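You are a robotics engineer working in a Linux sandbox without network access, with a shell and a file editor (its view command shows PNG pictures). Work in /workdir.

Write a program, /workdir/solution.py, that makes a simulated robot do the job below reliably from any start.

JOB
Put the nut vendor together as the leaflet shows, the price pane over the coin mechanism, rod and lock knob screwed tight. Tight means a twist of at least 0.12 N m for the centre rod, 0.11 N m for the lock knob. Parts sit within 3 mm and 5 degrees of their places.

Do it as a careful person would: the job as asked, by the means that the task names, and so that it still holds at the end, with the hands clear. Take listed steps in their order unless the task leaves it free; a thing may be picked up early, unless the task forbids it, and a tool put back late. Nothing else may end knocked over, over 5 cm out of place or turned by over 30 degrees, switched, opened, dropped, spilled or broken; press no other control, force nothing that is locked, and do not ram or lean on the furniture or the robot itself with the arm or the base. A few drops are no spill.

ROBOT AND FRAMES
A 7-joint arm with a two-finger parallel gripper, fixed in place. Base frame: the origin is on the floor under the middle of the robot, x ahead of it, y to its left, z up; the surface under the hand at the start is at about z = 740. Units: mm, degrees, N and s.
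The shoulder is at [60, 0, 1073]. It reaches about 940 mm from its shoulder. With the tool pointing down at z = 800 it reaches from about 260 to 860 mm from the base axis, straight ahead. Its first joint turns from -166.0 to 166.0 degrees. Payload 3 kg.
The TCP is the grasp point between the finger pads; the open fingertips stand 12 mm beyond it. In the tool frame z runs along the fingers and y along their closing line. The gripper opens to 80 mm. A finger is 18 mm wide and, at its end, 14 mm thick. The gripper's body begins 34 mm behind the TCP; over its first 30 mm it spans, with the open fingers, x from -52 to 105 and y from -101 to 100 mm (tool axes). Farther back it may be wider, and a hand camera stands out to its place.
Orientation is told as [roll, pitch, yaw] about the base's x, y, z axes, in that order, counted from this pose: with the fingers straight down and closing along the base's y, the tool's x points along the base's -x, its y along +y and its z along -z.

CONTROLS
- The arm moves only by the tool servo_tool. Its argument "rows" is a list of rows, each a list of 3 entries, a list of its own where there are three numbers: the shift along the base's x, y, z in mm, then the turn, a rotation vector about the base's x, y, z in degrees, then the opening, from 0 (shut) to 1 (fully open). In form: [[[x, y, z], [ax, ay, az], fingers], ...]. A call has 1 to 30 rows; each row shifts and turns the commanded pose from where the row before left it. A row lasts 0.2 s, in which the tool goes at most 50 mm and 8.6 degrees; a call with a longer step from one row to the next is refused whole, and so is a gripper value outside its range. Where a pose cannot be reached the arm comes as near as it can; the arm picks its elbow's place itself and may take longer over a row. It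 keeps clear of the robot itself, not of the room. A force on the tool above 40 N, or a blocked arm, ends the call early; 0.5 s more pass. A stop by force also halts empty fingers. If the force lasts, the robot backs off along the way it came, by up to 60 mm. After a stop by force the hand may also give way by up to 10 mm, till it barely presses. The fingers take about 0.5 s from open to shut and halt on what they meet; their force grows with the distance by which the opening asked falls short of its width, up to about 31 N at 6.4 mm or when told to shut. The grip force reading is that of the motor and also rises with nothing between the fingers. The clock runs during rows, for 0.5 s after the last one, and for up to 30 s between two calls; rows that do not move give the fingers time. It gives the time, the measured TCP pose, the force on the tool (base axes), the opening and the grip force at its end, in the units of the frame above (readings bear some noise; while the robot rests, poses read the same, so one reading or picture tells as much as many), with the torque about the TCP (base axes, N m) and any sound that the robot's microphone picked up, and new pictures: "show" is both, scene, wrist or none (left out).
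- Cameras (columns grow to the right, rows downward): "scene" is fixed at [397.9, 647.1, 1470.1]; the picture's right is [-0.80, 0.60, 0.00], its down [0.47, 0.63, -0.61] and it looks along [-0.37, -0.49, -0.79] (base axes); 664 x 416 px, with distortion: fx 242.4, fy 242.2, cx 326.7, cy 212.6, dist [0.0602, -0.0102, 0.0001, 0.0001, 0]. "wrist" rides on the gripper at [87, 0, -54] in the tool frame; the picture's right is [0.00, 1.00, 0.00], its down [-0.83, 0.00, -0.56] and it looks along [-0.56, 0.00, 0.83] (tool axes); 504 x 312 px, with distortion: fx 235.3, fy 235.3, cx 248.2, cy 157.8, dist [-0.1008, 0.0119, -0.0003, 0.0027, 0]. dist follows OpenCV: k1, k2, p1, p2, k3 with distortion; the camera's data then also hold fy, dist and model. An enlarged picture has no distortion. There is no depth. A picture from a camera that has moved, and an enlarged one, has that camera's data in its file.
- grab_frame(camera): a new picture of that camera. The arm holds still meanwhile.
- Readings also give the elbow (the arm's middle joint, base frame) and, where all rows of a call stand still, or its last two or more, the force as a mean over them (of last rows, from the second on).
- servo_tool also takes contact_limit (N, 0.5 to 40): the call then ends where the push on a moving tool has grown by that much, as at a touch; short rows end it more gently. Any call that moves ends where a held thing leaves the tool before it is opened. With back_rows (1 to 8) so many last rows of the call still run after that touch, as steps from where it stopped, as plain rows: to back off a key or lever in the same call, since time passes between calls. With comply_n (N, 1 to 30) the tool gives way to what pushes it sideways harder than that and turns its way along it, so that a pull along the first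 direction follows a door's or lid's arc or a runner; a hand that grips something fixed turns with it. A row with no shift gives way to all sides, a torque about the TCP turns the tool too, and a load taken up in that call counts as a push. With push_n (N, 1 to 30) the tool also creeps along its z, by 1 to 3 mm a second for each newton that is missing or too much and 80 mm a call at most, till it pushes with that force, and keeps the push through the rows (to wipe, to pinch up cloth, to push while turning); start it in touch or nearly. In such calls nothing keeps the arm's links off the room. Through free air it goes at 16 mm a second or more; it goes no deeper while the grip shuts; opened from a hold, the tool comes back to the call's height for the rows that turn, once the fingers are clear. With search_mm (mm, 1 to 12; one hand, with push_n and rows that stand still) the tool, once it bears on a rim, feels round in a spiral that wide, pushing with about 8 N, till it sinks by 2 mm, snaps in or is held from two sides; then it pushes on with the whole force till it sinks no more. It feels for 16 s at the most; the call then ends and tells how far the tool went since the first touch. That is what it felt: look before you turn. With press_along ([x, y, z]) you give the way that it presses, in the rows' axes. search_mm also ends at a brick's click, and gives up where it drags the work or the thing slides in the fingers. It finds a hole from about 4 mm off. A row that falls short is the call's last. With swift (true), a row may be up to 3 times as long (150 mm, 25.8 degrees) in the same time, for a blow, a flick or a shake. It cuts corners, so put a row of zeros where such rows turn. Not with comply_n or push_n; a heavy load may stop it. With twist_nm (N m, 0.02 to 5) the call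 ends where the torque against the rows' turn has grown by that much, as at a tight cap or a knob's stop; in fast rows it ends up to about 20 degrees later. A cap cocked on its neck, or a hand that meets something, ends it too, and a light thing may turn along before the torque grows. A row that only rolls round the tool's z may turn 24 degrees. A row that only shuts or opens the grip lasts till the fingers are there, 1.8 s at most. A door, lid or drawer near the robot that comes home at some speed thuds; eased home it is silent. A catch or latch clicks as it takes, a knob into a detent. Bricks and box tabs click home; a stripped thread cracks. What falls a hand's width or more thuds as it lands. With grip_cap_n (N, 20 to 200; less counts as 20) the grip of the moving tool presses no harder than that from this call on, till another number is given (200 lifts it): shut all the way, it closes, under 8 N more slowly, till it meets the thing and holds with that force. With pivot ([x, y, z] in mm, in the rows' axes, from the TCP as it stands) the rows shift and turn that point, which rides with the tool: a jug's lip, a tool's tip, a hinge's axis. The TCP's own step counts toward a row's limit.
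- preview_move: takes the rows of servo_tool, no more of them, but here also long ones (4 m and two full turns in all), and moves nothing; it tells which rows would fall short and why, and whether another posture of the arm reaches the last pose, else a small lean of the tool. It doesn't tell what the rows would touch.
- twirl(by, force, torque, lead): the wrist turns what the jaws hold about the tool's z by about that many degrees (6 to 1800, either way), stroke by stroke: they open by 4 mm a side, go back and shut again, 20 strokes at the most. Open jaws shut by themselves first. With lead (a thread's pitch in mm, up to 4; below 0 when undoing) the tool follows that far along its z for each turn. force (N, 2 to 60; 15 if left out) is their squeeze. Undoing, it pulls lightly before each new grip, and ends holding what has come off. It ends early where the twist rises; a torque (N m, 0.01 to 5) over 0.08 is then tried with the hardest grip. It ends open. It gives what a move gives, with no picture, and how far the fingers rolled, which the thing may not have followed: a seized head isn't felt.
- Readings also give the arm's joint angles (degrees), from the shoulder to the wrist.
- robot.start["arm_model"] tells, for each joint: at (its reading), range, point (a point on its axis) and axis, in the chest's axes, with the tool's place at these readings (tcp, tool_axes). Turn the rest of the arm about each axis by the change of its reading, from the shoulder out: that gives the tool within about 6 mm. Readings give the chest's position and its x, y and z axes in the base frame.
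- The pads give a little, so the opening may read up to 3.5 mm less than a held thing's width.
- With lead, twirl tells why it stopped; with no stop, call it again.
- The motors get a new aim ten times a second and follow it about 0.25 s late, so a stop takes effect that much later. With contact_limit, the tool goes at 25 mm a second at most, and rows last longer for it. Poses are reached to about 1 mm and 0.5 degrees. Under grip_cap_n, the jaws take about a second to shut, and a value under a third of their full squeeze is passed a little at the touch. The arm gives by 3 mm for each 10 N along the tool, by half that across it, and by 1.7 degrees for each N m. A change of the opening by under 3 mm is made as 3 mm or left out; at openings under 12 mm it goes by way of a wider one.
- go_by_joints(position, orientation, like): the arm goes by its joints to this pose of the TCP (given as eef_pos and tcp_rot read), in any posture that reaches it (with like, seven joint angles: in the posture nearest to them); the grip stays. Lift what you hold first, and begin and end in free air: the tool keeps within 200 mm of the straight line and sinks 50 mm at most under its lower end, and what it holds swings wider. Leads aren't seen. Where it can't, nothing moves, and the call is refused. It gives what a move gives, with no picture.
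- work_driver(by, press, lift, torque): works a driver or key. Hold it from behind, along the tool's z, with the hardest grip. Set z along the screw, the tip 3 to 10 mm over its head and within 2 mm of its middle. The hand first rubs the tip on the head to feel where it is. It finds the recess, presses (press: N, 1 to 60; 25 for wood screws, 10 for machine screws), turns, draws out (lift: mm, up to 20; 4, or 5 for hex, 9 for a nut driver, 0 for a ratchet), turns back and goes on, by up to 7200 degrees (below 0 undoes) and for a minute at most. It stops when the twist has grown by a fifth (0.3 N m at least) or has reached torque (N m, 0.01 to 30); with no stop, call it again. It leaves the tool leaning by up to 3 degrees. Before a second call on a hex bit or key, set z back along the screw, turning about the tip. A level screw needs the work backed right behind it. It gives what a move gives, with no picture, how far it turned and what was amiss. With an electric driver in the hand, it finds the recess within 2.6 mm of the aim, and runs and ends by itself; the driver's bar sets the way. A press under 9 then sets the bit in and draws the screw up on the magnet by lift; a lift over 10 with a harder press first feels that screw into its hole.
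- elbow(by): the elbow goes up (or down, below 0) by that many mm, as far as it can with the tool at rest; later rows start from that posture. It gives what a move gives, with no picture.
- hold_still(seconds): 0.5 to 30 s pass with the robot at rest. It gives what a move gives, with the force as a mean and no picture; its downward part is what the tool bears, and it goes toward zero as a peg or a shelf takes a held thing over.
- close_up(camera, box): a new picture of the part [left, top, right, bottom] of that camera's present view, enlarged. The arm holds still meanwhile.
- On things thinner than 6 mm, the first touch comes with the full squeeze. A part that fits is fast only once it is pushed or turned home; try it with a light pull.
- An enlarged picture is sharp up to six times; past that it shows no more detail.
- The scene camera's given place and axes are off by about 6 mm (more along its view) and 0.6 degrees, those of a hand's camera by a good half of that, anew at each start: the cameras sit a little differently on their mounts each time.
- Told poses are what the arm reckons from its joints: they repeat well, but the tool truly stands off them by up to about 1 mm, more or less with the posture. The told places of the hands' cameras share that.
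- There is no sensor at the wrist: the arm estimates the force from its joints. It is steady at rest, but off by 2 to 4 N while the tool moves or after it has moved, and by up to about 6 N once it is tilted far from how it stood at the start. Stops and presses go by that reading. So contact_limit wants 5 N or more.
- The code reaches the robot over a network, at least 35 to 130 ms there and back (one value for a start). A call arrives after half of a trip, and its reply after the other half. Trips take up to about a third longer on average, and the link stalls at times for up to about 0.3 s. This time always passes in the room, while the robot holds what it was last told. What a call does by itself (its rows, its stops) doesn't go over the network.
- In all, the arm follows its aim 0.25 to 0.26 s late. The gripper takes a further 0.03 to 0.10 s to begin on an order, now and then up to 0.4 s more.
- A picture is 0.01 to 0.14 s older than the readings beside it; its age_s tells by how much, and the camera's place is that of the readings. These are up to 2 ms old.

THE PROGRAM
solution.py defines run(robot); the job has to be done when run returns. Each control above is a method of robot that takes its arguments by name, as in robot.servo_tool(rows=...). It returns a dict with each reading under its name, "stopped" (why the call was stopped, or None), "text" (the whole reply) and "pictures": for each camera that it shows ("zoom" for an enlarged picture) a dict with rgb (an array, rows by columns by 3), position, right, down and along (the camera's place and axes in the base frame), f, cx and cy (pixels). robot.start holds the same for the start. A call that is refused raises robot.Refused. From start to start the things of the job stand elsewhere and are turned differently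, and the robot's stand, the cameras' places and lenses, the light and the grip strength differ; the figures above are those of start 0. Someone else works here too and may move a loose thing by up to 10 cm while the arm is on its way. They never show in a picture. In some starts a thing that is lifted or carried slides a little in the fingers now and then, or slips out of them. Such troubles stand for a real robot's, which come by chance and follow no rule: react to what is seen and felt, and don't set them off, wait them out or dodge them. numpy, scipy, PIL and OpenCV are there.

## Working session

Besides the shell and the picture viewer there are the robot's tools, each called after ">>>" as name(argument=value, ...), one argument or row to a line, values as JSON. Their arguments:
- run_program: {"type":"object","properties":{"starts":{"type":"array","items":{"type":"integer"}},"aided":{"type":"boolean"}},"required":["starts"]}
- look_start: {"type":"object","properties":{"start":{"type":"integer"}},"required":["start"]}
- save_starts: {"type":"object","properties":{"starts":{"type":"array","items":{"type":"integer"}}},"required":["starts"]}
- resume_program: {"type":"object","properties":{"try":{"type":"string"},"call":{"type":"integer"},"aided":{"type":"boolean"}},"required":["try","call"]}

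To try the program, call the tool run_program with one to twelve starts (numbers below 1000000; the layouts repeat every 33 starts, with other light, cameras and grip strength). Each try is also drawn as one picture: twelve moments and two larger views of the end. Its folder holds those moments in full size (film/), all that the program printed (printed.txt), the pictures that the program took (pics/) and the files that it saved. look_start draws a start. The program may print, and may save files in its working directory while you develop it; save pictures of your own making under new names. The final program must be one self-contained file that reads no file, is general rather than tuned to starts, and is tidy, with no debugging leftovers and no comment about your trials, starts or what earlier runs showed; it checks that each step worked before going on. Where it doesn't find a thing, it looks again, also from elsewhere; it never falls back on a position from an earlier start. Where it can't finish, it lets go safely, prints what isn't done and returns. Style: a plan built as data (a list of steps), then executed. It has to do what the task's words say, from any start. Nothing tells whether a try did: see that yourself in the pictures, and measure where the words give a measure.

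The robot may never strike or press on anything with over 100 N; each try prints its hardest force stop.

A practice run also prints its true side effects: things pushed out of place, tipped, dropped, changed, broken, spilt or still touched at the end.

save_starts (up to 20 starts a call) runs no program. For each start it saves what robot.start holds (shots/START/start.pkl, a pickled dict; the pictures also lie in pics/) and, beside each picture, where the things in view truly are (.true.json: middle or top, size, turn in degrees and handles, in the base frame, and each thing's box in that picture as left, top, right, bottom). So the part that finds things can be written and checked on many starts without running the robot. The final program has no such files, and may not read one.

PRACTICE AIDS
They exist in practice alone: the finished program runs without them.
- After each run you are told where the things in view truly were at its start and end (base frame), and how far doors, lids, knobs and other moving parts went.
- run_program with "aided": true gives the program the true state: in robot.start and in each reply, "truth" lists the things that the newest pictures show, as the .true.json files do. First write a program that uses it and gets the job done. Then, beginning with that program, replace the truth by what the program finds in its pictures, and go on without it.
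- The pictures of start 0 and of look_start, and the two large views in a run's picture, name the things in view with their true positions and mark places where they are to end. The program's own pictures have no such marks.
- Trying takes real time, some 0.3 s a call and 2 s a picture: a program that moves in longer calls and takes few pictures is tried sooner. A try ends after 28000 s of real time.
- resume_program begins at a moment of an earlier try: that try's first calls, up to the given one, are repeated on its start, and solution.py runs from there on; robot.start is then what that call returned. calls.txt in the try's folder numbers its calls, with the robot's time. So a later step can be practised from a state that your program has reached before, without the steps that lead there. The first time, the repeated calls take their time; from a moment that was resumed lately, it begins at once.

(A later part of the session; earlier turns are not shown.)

```bash
cd /workdir/dev; cat p6_grasp.py
```

```text
# ---------------------------------------------------------------- choosing a grasp

ANY = tuple(np.arange(7.5, 360, 15))
TILTS = (0, 8, -8, 16, -16, 22, -22, 28, -28, 31, 34, -34, 37, 40, -40, 46, -46, 52, -52, -60)
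HOVER = 45.0

# at: the TCP on the part; yaws: the tool's yaws there; spare: how much wider than the part the fingers open
# skew: how far the fingers come down askew on a thin wall, which turns to them as they close
Grip = namedtuple("Grip", "at yaws width spare skew", defaults=(0,))

GRIPS = {
    MECHANISM.name: [Grip((0, -1.8, 49.3), (0, 180), 8.5, 14), Grip((0, 0, 40), (90, 270), 59.7, 14)],
    DRAWER.name: [Grip((0, 0, 66), (90, 270), 4, 16), Grip((0, 0, 46), (0, 180), 40.3, 14)],
    DECK.name: [Grip((x, y, 24.5), yaws, 23.9, 11)
                for x, y, yaws in ((53, 0, (90, 270)), (-53, 0, (90, 270)), (0, 53, (0, 180)))],
    WHEEL.name: [Grip((0, 0, 27), ANY, 22.2, 14)],
    SLEEVE.name: [Grip((0, 0, 26.5), ANY, 27, 14)],
    COVER.name: [Grip((0, -28, 17), (90, 270), 3.4, 16)],
    ROD.name: [Grip((0, 0, 80), ANY, 16, 12)],
    POST.name: [Grip((0, 0, 107), (0, 90, 180, 270), 13.8, 12)],
    PANE.name: [Grip((0, 0, 89), (0, 180), 3, 15)],
    PRICE_PANE.name: [Grip((0, 0, 89), (0, 180), 3, 15)],
    LID.name: [Grip((0, 0, 23), (0, 90, 180, 270), 39.3, 14)],
    KNOB.name: [Grip((0, 0, 15), ANY, 27, 14)],
}


def skewed(kind, offsets=(0,), skews=(-22, 22, -45, 45)):
    """Variants of a part's first grip, askew and off its middle."""
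    grip = GRIPS[kind.name][0]
    return [grip._replace(at=(x, *grip.at[1:]), spare=grip.spare + 32 * np.tan(np.radians(abs(skew))), skew=skew)
            for x in offsets for skew in (0, *skews) if x or skew]


# grips that only serve to move a part on the table
MAKESHIFTS = {
    MECHANISM.name: skewed(MECHANISM, (0, -16, 16)),
    DRAWER.name: skewed(DRAWER),
    COVER.name: [Grip((0, -28, 17), (0, 180), 21.2, 12), *skewed(COVER)],
    POST.name: skewed(POST, skews=(-11, 11)),
    LID.name: [Grip((0, 0, 23), ANY, 39.3, 14)],
    KNOB.name: [Grip((0, 0, 21), ANY, 27, 14)],
}

# grips on a part that lies: across it, or on its two ends; yaws count from its x
LYING_GRIPS = {
    MECHANISM.name: [Grip((0, 0, 32), (0, 180), 59.7, 14), Grip((0, 0, 20), (0, 180), 59.7, 14),
                     Grip((0, -2, 22), (90, 270), 44, 14)],
    DRAWER.name: [Grip((0, 0, 61), (0, 180), 4, 16)],
    SLEEVE.name: [Grip((0, 0, 15), (0, 180), 27, 12), Grip((0, 0, 10), (90, 270), 20.2, 16)],
    ROD.name: [Grip((0, 0, z), (0, 180), 16, 12) for z in (71, 40, 10)],
    POST.name: [Grip((0, 0, z), (0, 180), 13.8, 12) for z in (84, 100, 55)],
    KNOB.name: [Grip((0, 0, 11), (0, 180), 27, 12), Grip((0, 0, 9.5), (90, 270), 19.1, 12)],
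}

# pick, tool: the tool's pose on the part before and after the fingers close
# turn: the part's yaw on its seat; early: how far above the seat it is let go; side: from where the hand comes
Grasp = namedtuple("Grasp", "cost grip pick tool turn early side", defaults=(UP,))


def grips_of(kind, makeshift):
    return GRIPS[kind.name] + (MAKESHIFTS.get(kind.name, []) if makeshift else [])


def grip_pose(grip, yaw, tilt):
    """The tool's pose on the part; tilted fingers reach no lower than upright ones."""
    T = tool_pose(grip.at, yaw, tilt)
    return shifted(T, (grip.at[2] - 11.5 - apply(T, [(-9, 0, 11.5), (9, 0, 11.5)])[:, 2].min()) * UP)


def release_opening(grip):
    return max(grip.width + 9, 12.5)


def clearance(T, opening, items, pads=True):
    """The least distance from the hand at T to the shapes and the table; below 0 if they meet.

    The wrist's distance counts for less, as its place is known only roughly.
    """
    fingers, balls = finger_shape(round(opening), pads), wrist_balls(T)
    tips = apply(T, np.vstack([p.corners for p in (*PALM.prisms, *fingers.prisms)]))
    least, drops = tips[:, 2].min() - TABLE, np.array([0, 1, 2, 4, 8])
    for shape, place in items:
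        back = inv(place)
        least = min(least, (shape.distance(apply(back, balls)) - WRIST - 10) / 4)
        q = apply(back, tips)
        if least > 0 and (q.min(0) < shape.high + 12).all() and (q.max(0) > shape.low - 12).all():
            walls = apply(inv(back @ T), shape.walls[shape.walls[:, 2] > q[:, 2].min() - 12])
            sunk = shape.holds(np.vstack([q - drop * UP for drop in drops])).reshape(len(drops), -1).any(1)
            least = min(least, PALM.distance(walls, 12), fingers.distance(walls, 12), *(drops[sunk] - 1))
    return least


def strain(T, rise):
    """How awkward the arm is at T and `rise` above it; infinite if it cannot get there."""
    if not (reachable(T) and reachable(shifted(T, rise * UP))):
        return np.inf
    reach = max(0, stretch(T) - 670, 270 - stretch(T)) / 8
    return reach + max(0, -20 - bend(T)) / 4 + max(0, abs(twist(T) - 45) - 110) / 12 + abs(twist(T)) / 150


def crowding(gap):
    return np.inf if gap < 0.4 else 6 / (gap + 1) if gap < 12 else 0.0


def room_to_take(kind, start, grip, tool, others):
    """The open hand's clearance from the part itself and from the others."""
    T, opening = start @ tool, grip.width + grip.spare
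    return min(clearance(T, opening, [(kind.shape, start)], pads=False), clearance(T, opening, others))


def likenesses(kind, T):
    """The poses that a fallen part at T may be taken to have; one that can roll has its x level in them."""
    if T[2, 2] > 0.85 or kind.period > 90:
        return [T]
    T = T @ pose(yaw=np.degrees(np.arctan2(-T[2, 0], T[2, 1])))
    if kind is POST:
        return [T, T @ upended(kind.shape)]
    return [T @ pose(yaw=yaw) for yaw in range(0, 180 if T[2, 2] < -0.98 else 1, 30)]


def lying_tools(kind, lean):
    """Grips and tool poses on a part that lies at that lean, with the fingers' tips below the gripped point."""
    T = kind.shape.resting(lean)
    for grip, depth in itertools.product(LYING_GRIPS.get(kind.name, ()), (9, 3)):
        x, y, z = apply(T, grip.at)
        for yaw, tilt in itertools.product(grip.yaws, (46, 38, 28, 14, 0, -14, -24, -40)):
            if yaw % 180 == 0 or abs(T[2, 2]) < 0.3:
                above = grip._replace(at=(x, y, max(z - depth, 2) + 11.5))
                yield grip, inv(T) @ grip_pose(above, yaw - 90, tilt), 9 - depth


def fallen_grasps(kind, start, others):
    """The ways to take a part that lies or leans, the easiest first: each is a pose of the part and a grasp."""
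    ways = []
    for T in likenesses(kind, start):
        usual = [(grip, grip_pose(grip, yaw, 0), 0) for grip in GRIPS[kind.name] for yaw in grip.yaws]
        for grip, tool, cost in usual if T[2, 2] > 0.85 else lying_tools(kind, np.degrees(np.arctan2(*T[2, 1:3]))):
            cost += strain(T @ tool, HOVER)
            if cost < np.inf:
                cost += crowding(room_to_take(kind, T, grip, tool, others))
                ways.append((T, Grasp(cost, grip, tool, tool, 0, 0)))
    return sorted((way for way in ways if way[1].cost < np.inf), key=lambda way: way[1].cost)


def takeable(kind, start, others, spare=0):
    """Whether some grasp picks the part up, with that much room and reach to spare."""
    if abs(lean_of(start)) > 5:
        return bool(fallen_grasps(kind, start, others))
    tools = ((grip, grip_pose(grip, yaw + grip.skew, tilt))
             for tilt in TILTS for grip in grips_of(kind, True) for yaw in grip.yaws)
    return any(strain(farther(start, 2 * spare) @ tool, HOVER) < np.inf
               and crowding(room_to_take(kind, start, grip, tool, others) - spare) < np.inf for grip, tool in tools)


def choose_grasp(kind, start, seat, entry, others, shunned=()):
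    """The easiest grasp with which a part can be both taken at `start` and brought to its seat, or None."""
    options = []
    for grip in grips_of(kind, makeshift=not entry):
        for yaw, tilt in itertools.product(grip.yaws, TILTS):
            tool = grip_pose(grip, yaw, tilt)
            taking = strain(start @ grip_pose(grip, yaw + grip.skew, tilt), HOVER) + abs(tilt) / 5 + max(0, -tilt) / 10
            taking += 4 * (grip not in GRIPS[kind.name]) + abs(grip.skew) / 10
            taking += 8 * sum(norm(turn_between(tool, old)) < 40 for old in shunned)
            for turned in np.arange(0, 360, kind.period or 15) if taking < np.inf else ():
                cost = taking + strain(seat @ pose(yaw=turned) @ tool, entry + 15)
                options.append((cost, grip, yaw, tilt, turned))

    @functools.lru_cache(maxsize=None)
    def at_pick(grip, yaw, tilt):
        return crowding(room_to_take(kind, start, grip, grip_pose(grip, yaw + grip.skew, tilt), others))

    @functools.lru_cache(maxsize=None)
    def at_seat(grip, yaw, tilt, turned):
        T = seat @ pose(yaw=turned) @ grip_pose(grip, yaw, tilt)
        cheapest = (np.inf, 0)
        for early in (0, 1, 2, 4, 7, 10):
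            if early <= 0.3 * entry and 1.5 * early < cheapest[0]:
                gap = clearance(shifted(T, early * UP), release_opening(grip), others)
                cheapest = min(cheapest, (crowding(gap) + 1.5 * early, early))
        return cheapest

    best = None
    for cost, grip, yaw, tilt, turned in sorted(options):
        if cost >= (best.cost if best else np.inf):
            break
        if at_pick(grip, yaw, tilt) < np.inf:
            same = (grip, (yaw + turned) % 360, tilt, 0) if grip.yaws is ANY else (grip, yaw, tilt, turned)
            placing, early = at_seat(*same)
            cost += at_pick(grip, yaw, tilt) + placing
            if cost < (best.cost if best else np.inf):
                pick, tool = grip_pose(grip, yaw + grip.skew, tilt), grip_pose(grip, yaw, tilt)
                best = Grasp(cost, grip, pick, tool, turned, early)
    return best


# ---------------------------------------------------------------- sliding a pane that lies

PRESS = Grip((0, 0, 15.3), tuple(range(0, 360, 15)), 38, 0)
PRESSES = [(yaw, tilt) for tilt in (0, 12, -12, 25, -25, 40, -40, 55, -55) for yaw in PRESS.yaws]
STRIDE = 24.0
OVERHANG = 26.0
SCOOP = 20.0


def lying_frame(T):
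    """A frame on the table under the middle of a pane that lies at T, with its y toward the pane's foot."""
    return pose(*apply(T, PANE.shape.middle)[:2], TABLE, np.degrees(np.arctan2(T[0, 2], -T[1, 2])))


def press_spots(T):
    """Where to press on a pane that lies at T: on its middle or, if it slopes, below that; else to one side."""
    downhill = T[:3, 1] * np.sign(T[2, 1]) * (1, 1, 0)
    best = 16 * unit(downhill) * (norm(downhill) > 0.1)
    others = [lying_frame(T)[:3, :2] @ (x, y) for x in (-32, 0, 32) for y in (-28, 0, 28) if x or y]
    return [shifted(lying_frame(T), aside) for aside in (best, *sorted(others, key=lambda aside: norm(aside - best)))]


def press_room(spot, press, others):
    """The hand's clearance when its fingertips press on a pane at the spot; 0 if it cannot get there."""
    T = spot @ grip_pose(PRESS, *press)
    return clearance(shifted(T, 5 * UP), PRESS.width, others) if strain(T, 30) < np.inf else 0


def best_press(spots, others):
    """The tool's pose on a spot that leaves the hand most room at all the spots, with little tilt."""
    def merit(press):
        return -crowding(min(press_room(spot, press, others) for spot in spots)) - abs(press[1]) / 50

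    return grip_pose(PRESS, *max(PRESSES, key=merit))


class Slideway:
    """A search for the way along which fingertips, pressed on a spot of a pane, can slide it to the table's edge.

    A node counts strides along and across that edge, and degrees of turn.
    """

    def __init__(self, bench, pane, spot, edge):
        self.chart, self.pane, self.spot, self.edge = bench.chart, pane, spot, edge
        self.others = bench.others(pane)
        self.standing = [thing for thing in bench.things if thing is not pane and not thing.carrier]
        self.lying = inv(spot) @ lying_frame(pane.pose)
        self.footprint = np.array([(x, y, 0) for x in np.linspace(-51, 51, 15) for y in np.linspace(-47, 47, 15)])
        self.overlaps, self.room = (functools.lru_cache(maxsize=None)(test) for test in (self.overlaps, self.room))

    def place(self, node):
        return shifted(self.spot, STRIDE * self.edge[:3, :2] @ node[:2]) @ pose(yaw=node[2])

    def overlaps(self, node):
        """For each thing on the table, how much of the pane would be on it or next to it."""
        points = apply(self.place(node) @ self.lying, self.footprint)
        local = [(apply(inv(thing.pose), points)[:, :2], thing.shape) for thing in self.standing]
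        return np.array([((q > shape.low[:2] - 6) & (q < shape.high[:2] + 6)).all(1).sum() for q, shape in local])

    def on_table(self, node, margin=50):
        return all(map(self.chart.on_table, apply(self.place(node) @ self.lying, margin * SIX_WAYS)))

    def room(self, node, tilt):
        return press_room(self.place(node), (0, tilt), self.others)

    def serves(self, press, gap, node):
        return self.room((*node[:2], (node[2] + press[0]) % 360), press[1]) > gap

    def passable(self, nodes, gap, tilt=90):
        return any(all(self.serves(press, gap, node) for node in nodes) for press in PRESSES if abs(press[1]) <= tilt)

    def at_edge(self, node):
        """Whether the pane's top faces the edge there, with room for the arm beside the robot."""
        T = inv(self.edge) @ self.place(node) @ self.lying
        aside = abs(T[0, 3] - apply(inv(self.edge), SHOULDER)[0])
        facing = T[1, 1] if self.pane.kind is PRICE_PANE else abs(T[1, 1])
        return (facing > 0.99 and T[1, 3] < 100 and 320 < aside < 500
                and not any(self.overlaps((node[0], node[1] - strides, node[2])).any() for strides in (0, 3))
                and self.on_table((node[0], node[1] + 4, node[2]), 130))

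    def nodes(self):
        """The cheapest way that never moves farther onto anything and soon leaves tight places; None if there is none."""
        moves = [(i, j, 0) for i in (-1, 0, 1) for j in (-1, 0, 1) if i or j] + [(0, 0, -15), (0, 0, 15)]
        queue, reached = [(0.0, [(0, 0, 0)])], set()
        while queue:
            cost, way = heapq.heappop(queue)
            node = way[-1]
            if node in reached or not self.passable(way[-2:], 1):
                continue
            reached.add(node)
            if self.at_edge(node):
                return way
            toll = 1 + 12 * self.overlaps(node).any() + 5 * (not self.passable([node], 6, 25))
            for i, j, turned in moves:
                after = (node[0] + i, node[1] + j, (node[2] + turned) % 360)
                if after not in reached and (self.overlaps(after) <= self.overlaps(node)).all():
                    if self.on_table(after) or (j > 0 and not self.on_table(node)):
                        heapq.heappush(queue, (cost + toll * (np.hypot(i, j) or 1), [*way, after]))
        return None

    def legs(self, way):
        """The way cut into lists of places that one hold of the hand serves; roomy and upright holds come first."""
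        while len(way) > 1:
            demand = next(demand for demand in ((6, 25), (3, 25), (6,), (1,)) if self.passable(way[:2], *demand))
            count = max(count for count in range(2, len(way) + 1) if self.passable(way[:count], *demand))
            yield [self.place(node) for node in way[:count]]
            way = way[count - 1:]
```

```bash
cd /workdir/dev; sed -n 1,350p p7_job.py
```

```text
# ---------------------------------------------------------------- the job

# onto: the part that takes it; seats: its poses on that part; entry: how far above a seat they first meet
Step = namedtuple("Step", "kind onto seats entry thread", defaults=(None,))

# depth: how far the part is screwed down from its seat; torque: the twist at which it counts as tight
# squeeze: a grip under which the pads begin to slide on the part at about one and a half times that twist
Thread = namedtuple("Thread", "depth torque squeeze")

PLAN = [
    Step(MECHANISM, BODY, [pose(0, -62.5, 39.8)], 44.7),
    Step(DRAWER, BODY, [pose(0, 38, 11.5)], 73),
    Step(DECK, BODY, [pose(0, 0, 78.1)], 50),
    Step(WHEEL, DECK, [pose(0, 0, 10.9)], 39),
    Step(SLEEVE, WHEEL, [pose(x, y, 1.8) for x, y in POCKETS], 12),
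    Step(COVER, DECK, [pose(0, 0, 35)], 15),
    Step(ROD, DECK, [pose(0, 0, 43.9)], 6, Thread(6, 0.12, 60)),
    Step(POST, DECK, [pose(x, y, 10.9) for x, y in CORNERS], 16),
    Step(PRICE_PANE, DECK, [pose(0, -54.6, 26.8)], 94),
    Step(PANE, DECK, [pose(yaw=yaw) @ pose(0, -54.6, 26.8) for yaw in (90, 180, 270)], 94),
    Step(LID, DECK, [pose(0, 0, 113.8)], 34),
    Step(KNOB, LID, [pose(0, 0, 28.3)], 7, Thread(6.8, 0.11, 20)),
]

PITCH = 1.0

# how far beside its seat a part is lined up, try after try
OFFSETS = [(0, 0), (0, 0), (0.8, 0), (-0.8, 0), (0, 0.7), (0, -0.7), (1.6, 0), (-1.6, 0)]

# the moves by which the pane rack may be slid, the slightest first
SLIDES = [pose(yaw=way) @ pose(length, yaw=turned - way)
          for length, turned in sorted(itertools.product((0, 21, 42), (0, -12, 12, -24, 24)), key=norm)
          for way in range(0, 360, 30 if length else 360)]


class Target(namedtuple("Target", "base seat entry")):
    """A place for a part: a seat on a base, or on the table if there is no base."""

    @property
    def pose(self):
        return self.base.pose @ self.seat if self.base else self.seat

    @property
    def level(self):
        return self.seat[2, 3] + (self.base.level if self.base else 0)


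class Fitter(Bench):
    """Takes the parts one by one and sets them on their seats."""

    def __init__(self, robot):
        super().__init__(robot)
        self.grasp, self.home, self.gripped = None, None, 0.0
        self.failed = []

    # ------------------------------------------------------------ taking

    def hover(self, T, grasp, shunned):
        """Brings the open hand over a part at T."""
        self.arm.opening = grasp.grip.width + grasp.grip.spare
        if not self.dip_to(shifted(T @ grasp.pick, HOVER * grasp.side)):
            shunned.append(grasp.tool)
            raise Trouble("the hand met something on its way down")

    def approach(self, part, target, shunned):
        """Hovers over the part with a grasp that suits the target, once the part is seen to be there."""
        sign = part.carrier if part.shape.clear else part
        for _ in range(4):
            before = upright(part.pose, part.level)
            grasp = choose_grasp(part.kind, before, target.pose, target.entry, self.others(part), shunned)
            if grasp is None:
                return None
            self.hover(before, grasp, shunned)
            part.astray = not self.recheck(sign)
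            if part.astray:
                self.seek(part.carrier if part.shape.tall and part.carrier else part)
            elif norm(part.pose[:3, 3] - before[:3, 3]) < 5:
                part.pose = pose(*part.pose[:3, 3], yaw_of(part.pose if part.kind.period else before))
                return grasp
        raise Trouble(f"the {part.kind.name} is not where it is expected")

    def close_on(self, part, grasp):
        """Lowers the fingers and closes them on the part; gives its pose in the hand."""
        arm = self.arm
        T = part.pose @ grasp.pick
        aim = arm.corrected(T)
        over = shifted(aim, 30 * grasp.side)
        stopped = arm.follow([*line(arm.aim, over, 8), *line(over, aim, 5)], contact_limit=8)
        if stopped and arm.error(T)[2] < -25:
            arm.move(aim, 5, contact_limit=8)
        missed = arm.error(T)
        if norm(missed) > 3:
            raise Trouble(f"the fingers do not get down to the {part.kind.name}")
        arm.fingers(0)
        if abs(arm.width + 1 - grasp.grip.width) > min(2.5, 0.6 * grasp.grip.width):
            raise Trouble(f"the fingers did not close on the {part.kind.name}")
        return shifted(inv(grasp.tool), missed[:3] @ T[:3, :3] * (1, 0, 1))

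    def take(self, part, grasp):
        """Closes the fingers on the part and lifts it."""
        arm = self.arm
        part.astray = part.shape.clear
        self.in_hand, part.astray = self.close_on(part, grasp), False
        seat = part.pose @ grasp.pick @ inv(grasp.tool)
        seat[2, 3] = part.level
        self.home = Target(part.carrier, inv(part.carrier.pose) @ seat, 15) if part.carrier else Target(None, seat, 0)
        self.held, self.grasp, self.gripped, part.carrier = part, grasp, arm.width, None
        others = self.others(part)
        if not part.shape.clear:
            found = fit([self.picture(part.corners, 5)], part.shape, part.pose, (0.6, 0.4, 0.3, 0.5, 0.05, 1.0), others,
                        about=grasp.tool[:3, 3], axes=arm.pose[:3, :3])
            if found.share >= part.kind.enough:
                self.in_hand = inv(arm.pose) @ found.pose
        if not self.lift(25):
            self.release(self.home, 0)
            raise Trouble(f"the {part.kind.name} did not come up")

    def lift(self, height):
        """Draws the held part straight up; if it is caught, eases it back and gives False."""
        arm, start = self.arm, self.arm.aim
        step, limit = (1.5, 9) if self.held.kind in (ROD, KNOB) else (4, 20)
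        stopped = arm.shift(height * UP, step, contact_limit=limit)
        self.check_hold()
        if stopped:
            arm.move(start, 2, contact_limit=limit)
        return not stopped

    def check_hold(self):
        if self.arm.width < 0.5 * self.gripped:
            raise Trouble(f"the {self.held.kind.name} slipped out")

    def look_at_pane(self):
        """The pose of the held pane, which the camera sees edge-on, from the two ends of its nearer edge."""
        tool = self.arm.pose
        T = tool @ inv(self.grasp.tool)
        along, across, up = T[:3, 0], tool[:3, 1], T[:3, 2]
        side = np.sign(along @ tool[:3, 0]) * self.held.shape.high[0]
        rows, errors = list(np.diag([1, 0.25, 1])), [0, 0, 0]
        lean = 0.0
        for height, reach, second in ((CHAMFER, 18, 0), (self.held.shape.high[2] - CHAMFER, 10, 1.4 * CHAMFER)):
            corner = apply(T, (side, 0, height))
            view = self.picture(corner[None], reach + 4)
            end = view.strip_end(corner, across, reach, second)
            if not second:
                lean = view.strip_offset(end + np.arange(2, 12, 0.5)[:, None] * up, across)
            normal = unit(np.cross(across, end - view.eye)) / 0.15
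            rows.append([along @ normal, up @ normal, np.radians(np.cross(across, corner - tool[:3, 3]) @ normal)])
            errors.append((end - corner) @ normal)
        forward, rise, swing = np.linalg.lstsq(np.array(rows), np.array(errors), rcond=None)[0]
        return nudged(T, np.r_[forward * along + rise * up + lean * across, swing * across], tool[:3, 3])

    def look_at_part(self):
        """The pose of the held part, which may have slid down, swung or spun in the fingers."""
        part, tool = self.held, self.arm.pose
        others = self.others(part)
        view = self.picture(np.vstack([part.corners, part.corners - 8 * UP]), 3)
        options = dict(about=self.grasp.tool[:3, 3], axes=tool[:3, :3])
        fits = [fit([view], part.shape, part.pose, (0.3, 0.3, 0.3, 0.5, 0.5, 0.5), others, **options)]
        across = np.cross(tool[:3, 1], UP)
        for drops in np.arange(1, 13, 0.5).reshape(3, -1):
            swung = [nudged(part.pose, np.r_[0, 0, 0, angle * tool[:3, 1]], tool[:3, 3]) for angle in (-3, 0, 3)]
            shifts = np.array([x * across - z * UP for x in np.arange(-1.5, 1.6, 0.5) for z in drops])
            for start in scan([view], part.shape, swung, shifts, 0.6, others):
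                fits.append(fit([view], part.shape, start, (1, 0.3, 1, 1, 2, 0.5), others, **options))
        if part.kind in (WHEEL, LID):
            spun = [part.pose @ pose(yaw=yaw) for yaw in range(-16, 17, 2)]
            for start in scan([view], part.shape, spun, np.outer(np.arange(0, 7, 0.5), -UP), 0.8, others):
                fits.append(fit([view], part.shape, start, (0.5, 0.3, 1, 1, 1, 2), others, **options))
        return max(fits, key=lambda f: f.share + 0.06 * (f is fits[0])).pose

    def look_in_hand(self):
        self.check_hold()
        self.in_hand = inv(self.arm.pose) @ (self.look_at_pane() if self.held.shape.clear else self.look_at_part())

    # ------------------------------------------------------------ placing

    def mouth(self, target):
        """The pose at which the held part enters its seat; for a pane, between the tops of its posts."""
        T = shifted(target.pose, target.entry * UP)
        if not (self.held.shape.clear and target.base.kind is DECK):
            return T
        tops = []
        for side in (-1, 1):
            foot = apply(target.pose, (side * CORNERS[-1][0], 0, 0))
            post = min(self.all(POST), key=lambda thing: norm(thing.pose[:3, 3] - foot))
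            view = self.picture(post.corners[post.corners[:, 2] > post.middle[2]], 10)
            found = fit([view], post.shape, post.pose, (0.3, 0.3, 0.3, 0.6, 0.6, 2), self.others(post),
                        about=np.zeros(3))
            tops.append(apply(found.pose if found.share >= POST.enough else post.pose, (0, 0, post.shape.high[2])))
        along = tops[1] - tops[0]
        return pose(*np.mean(tops, 0)[:2], T[2, 3], np.degrees(np.arctan2(along[1], along[0])))

    def plain_behind(self, T):
        """Whether the held part's nearer edge would show against the bare table, with the tool at T."""
        eye, corners = (T @ self.camera)[:3, 3], self.held.shape.corners
        ends = apply(T @ self.in_hand, corners[apply(self.in_hand, corners)[:, 0] > 0])
        rays = (ends[:, None] + 0.06 * norm(ends - eye)[:, None, None] * SIX_WAYS).reshape(-1, 3) - eye
        ground = eye + rays * (TABLE + 1 - eye[2]) / np.minimum(rays[:, 2:], -1)
        hidden = any(shape.hides(apply(inv(place), ground), apply(inv(place), eye)).any()
                     for shape, place in self.others(self.held))
        return not hidden and all(map(self.chart.on_table, ground))

    def lookouts(self, T, target):
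        """Poses beside and above T from which the held part neither hides its base nor shows against it."""
        if self.held.shape.clear:
            outward = target.pose[:3, 1] * (-1 if target.seat[:3, 3] @ target.seat[:3, 1] < 0 else 1)
            asides = [distance * outward for distance in (45, 60, 75, 95, 120, -100, -125, 150)]
        else:
            jutting = apply(self.in_hand, self.held.shape.corners)[:, 0].max()
            asides = [min(0, 30 - jutting) * unit(T[:3, 0] * (1, 1, 0))]
        rises = [max(0, *map(self.headroom, [T, *line(T, shifted(T, aside), 25)])) for aside in asides]
        poses = [within_reach(shifted(T, aside + rise * UP)) for aside, rise in zip(asides, rises)]
        return sorted(poses, key=lambda place: not self.plain_behind(place))[:4]

    def confirm(self, base, span):
        if base and self.recheck(base, span) is False:
            raise Trouble(f"the {base.kind.name} is not where it is expected")

    def insert(self, target, turned, early, offset):
        """Lines the held part up just over its seat and lowers it; gives how far above the seat it stopped."""
        arm, spin = self.arm, pose(yaw=turned)
        above = shifted(target.pose @ spin, (target.entry + 20) * UP) @ inv(self.in_hand)
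        ends = []
        for lookout in self.lookouts(above, target):
            self.travel(lookout)
            self.look_in_hand()
            ends.append(apply(self.in_hand, self.held.shape.corners))
            if any(np.abs(ends[-1] - earlier).max() < 1.5 for earlier in ends[:-1]):
                break
        high = within_reach(shifted(above, (arm.aim[2, 3] - above[2, 3]) * UP))
        self.confirm(target.base, 10)
        near = arm.corrected(shifted(target.pose @ spin, (target.entry + 12) * UP) @ inv(self.in_hand))
        if arm.follow([*line(arm.aim, high, 8), *line(high, near, 8)], contact_limit=10):
            raise Trouble(f"the {self.held.kind.name} met something over its seat")
        if not self.held.shape.clear:
            self.look_in_hand()
        self.confirm(target.base, 4)
        tip, back = self.in_hand[:3, 3], inv(self.in_hand)
        mouth = shifted(self.mouth(target) @ spin, (arm.pose[:3, :2] @ offset) * (1, 1, 0))
        over, seat = shifted(mouth, 3.5 * UP) @ back, target.pose @ spin @ back
        stopped = arm.move(arm.corrected(over), 5, contact_limit=10) or arm.land(over, tip)
        inside = shifted(arm.aim, -7 * UP)
        bottom = shifted(arm.aim, seat[:3, 3] - over[:3, 3] + (early or -2.5) * UP)
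        stopped = stopped or arm.follow([*line(arm.aim, inside, 2), *line(inside, bottom, 3)], contact_limit=6.5)
        if stopped and -arm.error(seat, tip)[2] > early + 2:
            arm.move(bottom, 3, contact_limit=6.5)
        self.check_hold()
        return -arm.error(seat, tip)[2] - early

    def release(self, target, turned):
        """Lets the held part go at the target and draws the fingers up."""
        arm, part = self.arm, self.held
        arm.move(shifted(arm.aim, max(0, arm.at[2] - arm.aim[2, 3]) * UP))
        self.held, part.carrier, part.level = None, target.base, target.level
        part.pose = target.pose @ pose(yaw=turned)
        self.let_go(self.grasp.grip)

    def lay_down(self, T):
        """Lowers the held part to a pose on the table till it touches, and lets it go."""
        self.travel(shifted(T, 30 * UP) @ inv(self.in_hand))
        self.arm.move(self.arm.corrected(shifted(T, -2 * UP) @ inv(self.in_hand)), 3, contact_limit=6.5)
        self.check_hold()
        self.release(Target(None, T, 0), 0)

    def let_go(self, grip):
        for wider in (0, 6, 12):
            self.arm.fingers(release_opening(grip) + wider)
            if not self.arm.shift(HOVER * UP, 5, contact_limit=10):
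                return
        raise Trouble("the fingers do not come clear")

    def put(self, target, turned, early):
        """Sets the held part on its seat; where it meets an edge, it is lined up anew."""
        for offset in OFFSETS:
            if self.insert(target, turned, early, offset) < max(2.5, 0.12 * target.entry) or not self.lift(12):
                return self.release(target, turned)
        raise Trouble(f"the {self.held.kind.name} does not go in")

    def sits(self, part, target):
        """Looks whether a part sits on the target; if it is seen elsewhere near by, notes that."""
        period = part.kind.period or 1
        T = target.pose @ pose(yaw=period * round((yaw_of(part.pose) - yaw_of(target.pose)) / period))
        for turned in (0, 60):
            if turned:
                self.overlook(part.middle, turned)
            view = self.picture(np.vstack([part.corners, part.corners + 8 * UP]), 5)
            fits = [fit([view], part.shape, shifted(T, rise * UP), (1, 1, 1, 1, 1, 2), self.others(part))
                    for rise in (0, 3, 6, 10)]
            found = max(fits, key=lambda f: f.share + 0.08 * (f is fits[0]))
            off = apply(found.pose, part.shape.middle) - apply(T, part.shape.middle)
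            askew = turn_between(T, found.pose) * (1, 1, part.kind.period > 0)
            if found.share >= part.kind.enough and norm(off) < 2.6 and norm(askew) < 4:
                part.pose, part.level = upright(found.pose, T[2, 3]) if part.kind is WHEEL else T, target.level
                return True
        if found.share >= part.kind.enough:
            part.pose, part.level = found.pose, found.pose[2, 3]
        return False

    def screw(self, part, thread, target):
        """Turns a part home till the twist has twice passed what counts as tight, then till the pads slide."""
        arm, grip = self.arm, GRIPS[part.kind.name][0]
        home = target._replace(seat=shifted(target.seat, -thread.depth * UP))
        at = apply(target.pose, grip.at)
        T = tool_pose(at, bearing(at) + 100)
        arm.opening = grip.width + grip.spare
        if not self.dip_to(shifted(T, HOVER * UP)) or arm.move(arm.corrected(T), 5, contact_limit=8):
            raise Trouble(f"the fingers met something on the way to the {part.kind.name}")
        stops = 0
        for by in (1080, 1080, 540, 360, 360):
            stops = stops + 1 if arm.twirl(by, thread.squeeze, 1.4 * thread.torque, PITCH) else 0
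            if stops == 2:
                break
        arm.roll(60 - twist(arm.aim))
        arm.shift((apply(home.pose, grip.at)[2] + 2 - arm.at[2]) * UP, 2, contact_limit=8)
        arm.fingers(0, grip_cap_n=thread.squeeze)
        gripped = abs(arm.width + 1 - grip.width) < 2.5
        arm.roll(-70, 4)
        arm.fingers(grip.width + grip.spare, grip_cap_n=200)
        arm.shift(HOVER * UP, 5, contact_limit=10)
        if not (self.sits(part, home) and gripped):
            raise Trouble(f"the {part.kind.name} did not screw tight")

    # ------------------------------------------------------------ making way

    def set_aside(self, part, suits):
        """Moves a part to a free place of the table that suits; False if there is none."""
        others = self.others(part)
        for place, yaw in itertools.product(self.free_places(part)[:40], range(0, part.kind.period or 1, 180)):
            T = place @ pose(yaw=yaw)
            if suits(T) and choose_grasp(part.kind, part.pose, T, 0, others):
                return self.bring(part, Target(None, T, 0), [])
        return False

    def movable(self):
        """The parts not yet fitted that can stand on the table."""
        return [thing for thing in self.things
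                if thing.kind.name in GRIPS and not thing.shape.clear and thing.root.kind is not BODY]

    def free_without(self, part, gone, added=()):
        return takeable(part.kind, part.pose, [*self.others(part, *gone), *added])

    def clear_way(self, part):
        """Sets aside the parts that keep the hand from this one; False if that cannot be done or does not help."""
        blockers = [thing for thing in self.movable() if thing is not part]
        if not self.free_without(part, blockers):
            return False
        for thing in sorted(blockers, key=lambda thing: -norm(thing.middle - part.middle)):
            if self.free_without(part, set(blockers) - {thing}):
```

```bash
cd /workdir/dev; sed -n 351,700p p7_job.py
```

```text
                blockers.remove(thing)
        return all(self.set_aside(thing, lambda T: self.free_without(part, blockers, [(thing.shape, T)]))
                   for thing in sorted(blockers, key=lambda thing: radius(thing.middle)))

    def fetch(self, part, target, crowd=None):
        """Moves a part to where it can be taken, from among the crowd, with a grasp that suits the target."""
        return not part.shape.clear and self.clear_way(part) and self.set_aside(
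            part, lambda T: choose_grasp(part.kind, T, target.pose, target.entry, crowd or self.others(part)))

    def rehearse(self, steps):
        """Goes through the steps in thought; gives each part that could not be taken, with its target and crowd."""
        stuck = []
        with self.supposing():
            for step in steps:
                for part, target in self.errands(step):
                    crowd = self.others(part)
                    if not (choose_grasp(part.kind, farther(part.pose), target.pose, target.entry, crowd)
                            if part.shape.clear else takeable(part.kind, part.pose, crowd, spare=1)):
                        stuck.append((part, Target(None, target.pose, target.entry), crowd))
                    part.pose = target.pose
        return stuck

    def better_place(self, handle, barred, steps):
        """A pose near the pane rack's first one that leaves the barred parts and all panes within reach, or None."""
        rack, grasp = handle.carrier, choose_grasp(handle.kind, handle.pose, handle.pose, 0, self.others(handle))
        for slide in SLIDES if grasp else ():
            with self.supposing():
                self.relocate(rack, rack.first @ slide)
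                tool = handle.pose @ grasp.tool
                if (self.room(rack, rack.pose) > 6 and reachable(tool) and clearance(tool, 18, self.others(handle)) > 2
                        and all(takeable(part.kind, part.pose, self.others(part, *self.movable()), spare=2)
                                for part in barred)
                        and not any(part.shape.clear for part, _, _ in self.rehearse(steps))):
                    return rack.pose
        return None

    def slide_rack(self, handle, barred, steps):
        """Slides the pane rack a little, by one of its panes, so that the barred parts can be taken."""
        rack, goal = handle.carrier, self.better_place(handle, barred, steps)
        grasp = None if goal is None else self.approach(handle, Target(None, handle.pose, 0), [])
        if grasp:
            self.close_on(handle, grasp)
            before = self.arm.pose
            self.arm.move(goal @ inv(rack.pose) @ self.arm.aim, 2.5, contact_limit=12)
            self.relocate(rack, upright(self.arm.pose @ inv(before) @ rack.pose, TABLE))
            self.let_go(grasp.grip)
            self.locate(rack)

    def look_ahead(self, steps):
        """Brings within reach, as far as that can be done now, the parts that would be out of it in their turn."""
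        stuck = self.rehearse(steps)
        barred = [part for part, _, _ in stuck if part.shape.clear or not self.free_without(part, self.movable())]
        panes = [thing for thing in self.things if thing.shape.clear and thing.root.kind is PANE_RACK]
        if barred and panes:
            handle = min(panes, key=lambda pane: radius(pane.middle))
            with contextlib.suppress(Trouble):
                self.persist(functools.partial(self.slide_rack, handle, barred, steps), Target(handle.root, pose(), 0))
            stuck = self.rehearse(steps)
        for part, target, crowd in stuck:
            with contextlib.suppress(Trouble):
                self.persist(functools.partial(self.fetch, part, target, crowd), target)

    # ------------------------------------------------------------ fallen parts

    def landings(self, part, grasp, lean, places):
        """The poses at that lean on the places in which the hand can set the part down, the easiest first."""
        rest, opening = part.shape.resting(lean), release_opening(grasp.grip)
        tool = pose(z=TABLE) @ rest @ grasp.tool
        if tool[2, 2] > -0.66 or clearance(tool, opening, ()) < 0.4 + 2 * (abs(lean) < 45):
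            return []
        others, needed = self.others(part), 15 + 0.45 * abs(rest[:2, 2] @ (0, part.shape.high[2]))
        poses = [place @ pose(yaw=yaw) @ rest for place in places if self.room(part, place) > needed
                 for yaw in range(0, 360, 180 if part.kind.period else 60)]
        costs = [strain(T @ grasp.tool, HOVER) + crowding(clearance(T @ grasp.tool, opening, others)) for T in poses]
        return [poses[k] for k in np.argsort(costs, kind="stable") if costs[k] < np.inf]

    def righting(self, part, ways, places):
        """A way to take a fallen part and a pose to leave it in: upright, about to drop upright, or on its side."""
        leans = [lean for lean in (0, 10, 20, 30) if lean * part.shape.high[2] < 650] + [100, 112]
        for lean, (T, grasp) in itertools.product(leans, ways):
            if lean < 90 or abs(lean_of(T)) > 135:
                for sign in (1, -1) if abs(lean_of(T)) > 170 else (np.sign(lean_of(T)),):
                    for goal in self.landings(part, grasp, sign * lean, places):
                        return T, grasp, goal
        return None

    def relaying(self, part, ways, places):
        """A way to take a fallen part, and a pose in which it still lies but can be righted."""
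        for T, grasp in ways[:6]:
            lean = 90 if part.shape.tall else min((0, *part.kind.leans), key=lambda rest: abs(wrap(rest - lean_of(T))))
            for goal in self.landings(part, grasp, lean, places)[:16]:
                if self.righting(part, fallen_grasps(part.kind, goal, self.others(part)), places):
                    return T, grasp, goal
        return None

    def stand_up(self, part):
        """Makes one move toward standing a fallen part up."""
        if not takeable(part.kind, part.pose, self.others(part)):
            self.clear_way(part)
        ways, places = fallen_grasps(part.kind, part.pose, self.others(part)), self.free_places(part, 150)[:30]
        ways = [way for way in ways if all(norm(step_between(way[1].tool, old)) > 9 for old in self.failed)] or ways
        plan = self.righting(part, ways, places) or self.relaying(part, ways, places)
        if not plan:
            raise Trouble(f"there is no way to stand the {part.kind.name} up")
        part.pose, grasp, goal = plan
        part.level = part.pose[2, 3]
        self.failed.append(grasp.tool)
        self.hover(part.pose, grasp, [])
        self.take(part, grasp)
        self.lay_down(goal)
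        self.failed.clear()

    def retrieve(self, part):
        """Finds a part that went astray and, if it lies, stands it up."""
        for _ in range(5):
            below, *back = self.way_back(part)
            found = self.search(part, [below], self.coloured_places(part, True), back, self.coloured_places(part, False))
            if not found or lean_of(part.pose) == 0:
                return
            self.stand_up(part)
        raise Trouble(f"the {part.kind.name} does not stand up")

    # ------------------------------------------------------------ fallen panes

    def find_pane(self, pane):
        """Notes where a stray pane is; as its faint edges are easily mistaken, its tint on the table comes first."""
        base = pane.carrier
        if base and base.kind is DECK and self.sits(pane, Target(base, inv(base.pose) @ pane.pose, 0)):
            return
        if not (self.search(pane, self.coloured_places(pane, True)) or self.search_rack(pane)
                or self.search(pane, self.coloured_places(pane, False), [] if base else self.way_back(pane)) or base):
            raise Trouble(f"the {pane.kind.name} cannot be found")

    def slide(self, pane, spots):
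        """Presses the fingertips on a lying pane at the first spot, and draws it through the others."""
        arm, tool, normal = self.arm, best_press(spots, self.others(pane)), pane.pose[:3, 1]
        tips = apply(spots[0], [(0, 0, 0)]) + np.outer((-30, 30), (spots[0] @ tool)[:3, 1])
        height = max(((pane.middle - tips) @ normal / normal[2]).max() - 1.5, 0)
        T = shifted(spots[0] @ tool, height * UP)
        arm.opening = PRESS.width
        if not self.dip_to(shifted(T, 25 * UP)):
            raise Trouble("the hand met something on its way down")
        arm.move(arm.corrected(shifted(T, -5 * UP)), 3, contact_limit=6)
        if abs(arm.error(T)[2]) > 3 + 0.3 * height:
            raise Trouble(f"the fingertips do not meet the {pane.kind.name}")
        grasped = inv(arm.pose) @ lying_frame(pane.pose)
        poses = [T for A, B in zip(spots, spots[1:]) for T in line(A @ tool, B @ tool, 4 if height > 3 else 9)]
        for k in range(0, len(poses), 30):
            level = [shifted(T, (arm.aim[2, 3] - T[2, 3]) * UP) for T in poses[k:k + 30]]
            if arm.follow(level, push_n=11, press_along=[0, 0, -1]):
                break
        pane.pose = upright(arm.pose @ grasped, TABLE) @ pane.shape.resting(90)
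        arm.shift(30 * UP, 8)
        if norm(arm.error(poses[-1])[:2]) > 8:
            raise Trouble(f"the {pane.kind.name} did not slide")

    def clear_round(self, pane):
        """Sets the nearest loose part aside; False if there is none near the pane."""
        def away(T):
            return norm(T[:3, 3] - pane.middle)

        nearest = min(self.movable(), key=lambda part: away(part.pose))
        return away(nearest.pose) < 200 and self.set_aside(nearest, lambda T: away(T) > 260)

    def slide_to_edge(self, pane, edge):
        """Draws a pane off whatever it lies against, and on to a place near the table's edge."""
        for _ in range(4):
            slideways = (Slideway(self, pane, spot, edge) for spot in press_spots(pane.pose))
            slideway, way = next(((each, way) for each in slideways if (way := each.nodes())), (None, []))
            if len(way) == 1:
                return
            if way:
                lying_on = sum(slideway.overlaps(node).any() for node in way)
                for spots in slideway.legs(way[:lying_on + 1] if lying_on else way):
                    self.slide(pane, spots)
            if not (self.search(pane, [pane.middle], self.coloured_places(pane, True)) if way else self.clear_round(pane)):
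                break
        raise Trouble(f"the {pane.kind.name} does not get to the table's edge")

    def hang_over(self, pane):
        """Slides a lying pane till its top juts out over the table's edge."""
        edge = self.chart.near_side(self.chart.table)
        self.slide_to_edge(pane, edge)
        edge = edge @ pose(apply(inv(edge), pane.middle)[0])
        self.overlook(pane.middle)
        found = match(self.picture(apply(edge, 90 * SIX_WAYS[[0, 3]]), 30), TABLE_EDGE, edge, 24, self.others())
        if found.share < TABLE_EDGE.enough:
            raise Trouble("the table's edge cannot be made out")
        if pane.pose[:3, 2] @ edge[:3, 1] > 0:
            pane.pose = pane.pose @ upended(pane.shape)
        goal = found.pose @ pose(apply(inv(found.pose), pane.middle)[0], pane.shape.middle[2] - OVERHANG)
        self.slide(pane, [T @ pose(0, 15) for T in (lying_frame(pane.pose), upright(goal, TABLE))])

    def grasp_as_standing(self, pane, T, target):
        grasp = choose_grasp(pane.kind, T, target.pose, target.entry, self.others(pane))
        if grasp is None:
            raise Trouble(f"there is no way to grasp the fallen {pane.kind.name}")
        return grasp

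    def reach_under(self, pane, target):
        """Brings the open hand before a pane's jutting top; gives the grasp, in which the lower finger lifts it."""
        grasp = self.grasp_as_standing(pane, lying_frame(pane.pose), target)
        T = pane.pose @ frame(turn((-SCOOP, 0, 0))) @ grasp.tool
        T = shifted(T, pane.shape.high[2] * (1 - np.cos(np.radians(SCOOP))) * T[:3, 2] + 2 * UP)
        grasp = grasp._replace(pick=inv(pane.pose) @ T, side=-T[:3, 2], grip=grasp.grip._replace(spare=77))
        self.hover(pane.pose, grasp, [])
        return grasp

    def tip_up(self, pane, target):
        """Tips a pane off the neighbour that it leans on, with a finger behind both; gives the grasp on its top."""
        jut = pane.shape.high[2] * pane.pose[:3, 2] * (1, 1, 0)
        pane.pose = upright(pane.pose, TABLE + PANE_RACK.shape.high[2])
        grasp = self.grasp_as_standing(pane, shifted(pane.pose, 4 * UP), target)
        opening, tool = np.clip(2 * norm(jut) - 14, 20, 80), shifted(grasp.tool, 4 * UP)
        grasp = grasp._replace(grip=grasp.grip._replace(spare=opening - grasp.grip.width), pick=tool, tool=tool)
        behind = (norm(jut) + 7 - opening / 2) * unit(jut)
        self.hover(shifted(pane.pose, behind), grasp, [])
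        for aside in (behind, 0):
            self.arm.move(self.arm.corrected(shifted(pane.pose @ tool, aside - 5.5 * UP)), 4, contact_limit=7)
        return grasp._replace(side=0 * UP)

    def take_fallen(self, pane, target):
        """Takes a pane that leans or lies, and turns it to hang straight down."""
        pane.astray, leaning = True, abs(lean_of(pane.pose)) < 40
        if not leaning:
            self.hang_over(pane)
        self.take(pane, (self.tip_up if leaning else self.reach_under)(pane, target))
        self.home = Target(self.all(PANE_RACK)[0], self.slot_of(pane), 15)
        if not leaning:
            self.go_above(shifted(lying_frame(pane.pose) @ pose(0, 60), 60 * UP) @ self.grasp.tool)

    # ------------------------------------------------------------ the steps

    def recover(self, target):
        """After a trouble: notes where a part that slipped out should have come down, and gets the hand clear."""
        arm, part = self.arm, self.held
        if part and arm.width < 0.5 * self.gripped:
            fell = Target(None, upright(arm.pose @ self.in_hand, TABLE), 0)
            place = next(place for place in (self.home, target, fell) if norm((place.pose - fell.pose)[:2, 3]) < 15)
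            self.held, part.carrier, part.level, part.pose = None, place.base, place.level, place.pose
            part.astray = True
        if not self.held:
            arm.fingers(max(arm.opening, arm.width + 10))
        arm.move(within_reach(shifted(arm.aim, HOVER * UP)), 5, contact_limit=15)

    def put_back(self):
        self.put(self.home, 0, 0)

    def bring(self, part, target, shunned):
        """Takes the part and sets it on the target; False if no one grasp serves for both."""
        grasp = self.approach(part, target, shunned)
        if grasp:
            shunned.append(grasp.tool)
            self.take(part, grasp)
            self.put(target, grasp.turn, grasp.early)
        return grasp is not None

    def seat(self, part, target, steps, shunned):
        """Gets a part onto its seat; if need be by way of the table, and with other things moved aside first."""
        if part.carrier is target.base and self.sits(part, target):
            return
        if part.shape.clear and not part.carrier:
            self.take_fallen(part, target)
            self.put(target, self.grasp.turn, self.grasp.early)
        elif not self.bring(part, target, shunned):
            self.look_ahead(steps)
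            if not (self.bring(part, target, []) or self.fetch(part, target) and self.bring(part, target, [])):
                raise Trouble(f"there is no way to grasp the {part.kind.name}")
        if not self.sits(part, target):
            raise Trouble(f"the {part.kind.name} does not sit on its seat")

    def persist(self, action, target):
        """Carries out an action at the target, starting afresh after each trouble."""
        trouble = None
        for _ in range(6):
            try:
                if self.held:
                    self.put_back()
                for thing in self.things:
                    if thing.astray:
                        (self.find_pane if thing.shape.clear else self.retrieve)(thing)
                        thing.astray = False
                if trouble and target.base:
                    self.locate(target.base)
                return action()
            except Trouble as error:
                trouble = error
                self.recover(target)
        raise trouble

    def errands(self, step):
        """The step's loose parts with their targets: the farthest seat first, each with the nearest part left."""
        base = self.all(step.onto)[0]
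        parts = [part for part in self.all(step.kind) if part.root.kind is not BODY]
        parts.sort(key=lambda part: -radius(part.middle))
        seats = sorted(step.seats, key=lambda seat: radius((base.pose @ seat)[:3, 3]))
        return [(part, Target(base, seat, step.entry)) for part, seat in zip(parts, seats)][::-1]

    def do(self, step, later):
        """Carries out a step, once the parts of the later steps are sure to stay within reach."""
        self.look_ahead([step, *later])
        for part, target in self.errands(step):
            self.persist(functools.partial(self.seat, part, target, [step, *later], []), target)
            if step.thread:
                self.persist(functools.partial(self.screw, part, step.thread, target), target)

    def stand_clear(self):
        """Sets down what is still held and raises the hand over everything."""
        if self.held:
            with contextlib.suppress(Trouble):
                self.put_back()
        if self.held:
            with contextlib.suppress(Trouble):
                places = [T for T in self.free_places(self.held) if reachable(T @ inv(self.in_hand))]
                self.lay_down(places[0] if places else upright(self.held.pose, TABLE))
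        with contextlib.suppress(Trouble):
            self.arm.shift(max(0, self.headroom(self.arm.aim) + 60) * UP, 8, contact_limit=15)


def run(robot):
    fitter, done = Fitter(robot), 0
    try:
        fitter.take_stock()
        for step in PLAN:
            fitter.do(step, PLAN[done + 1:])
            done += 1
    except Trouble as trouble:
        print(f"Stopped: {trouble}.")
    fitter.stand_clear()
    if done < len(PLAN):
        print("Not done:", ", ".join(step.kind.name for step in PLAN[done:]))
    else:
        print("The nut vendor is put together; the rod and the lock knob are screwed tight.")
```

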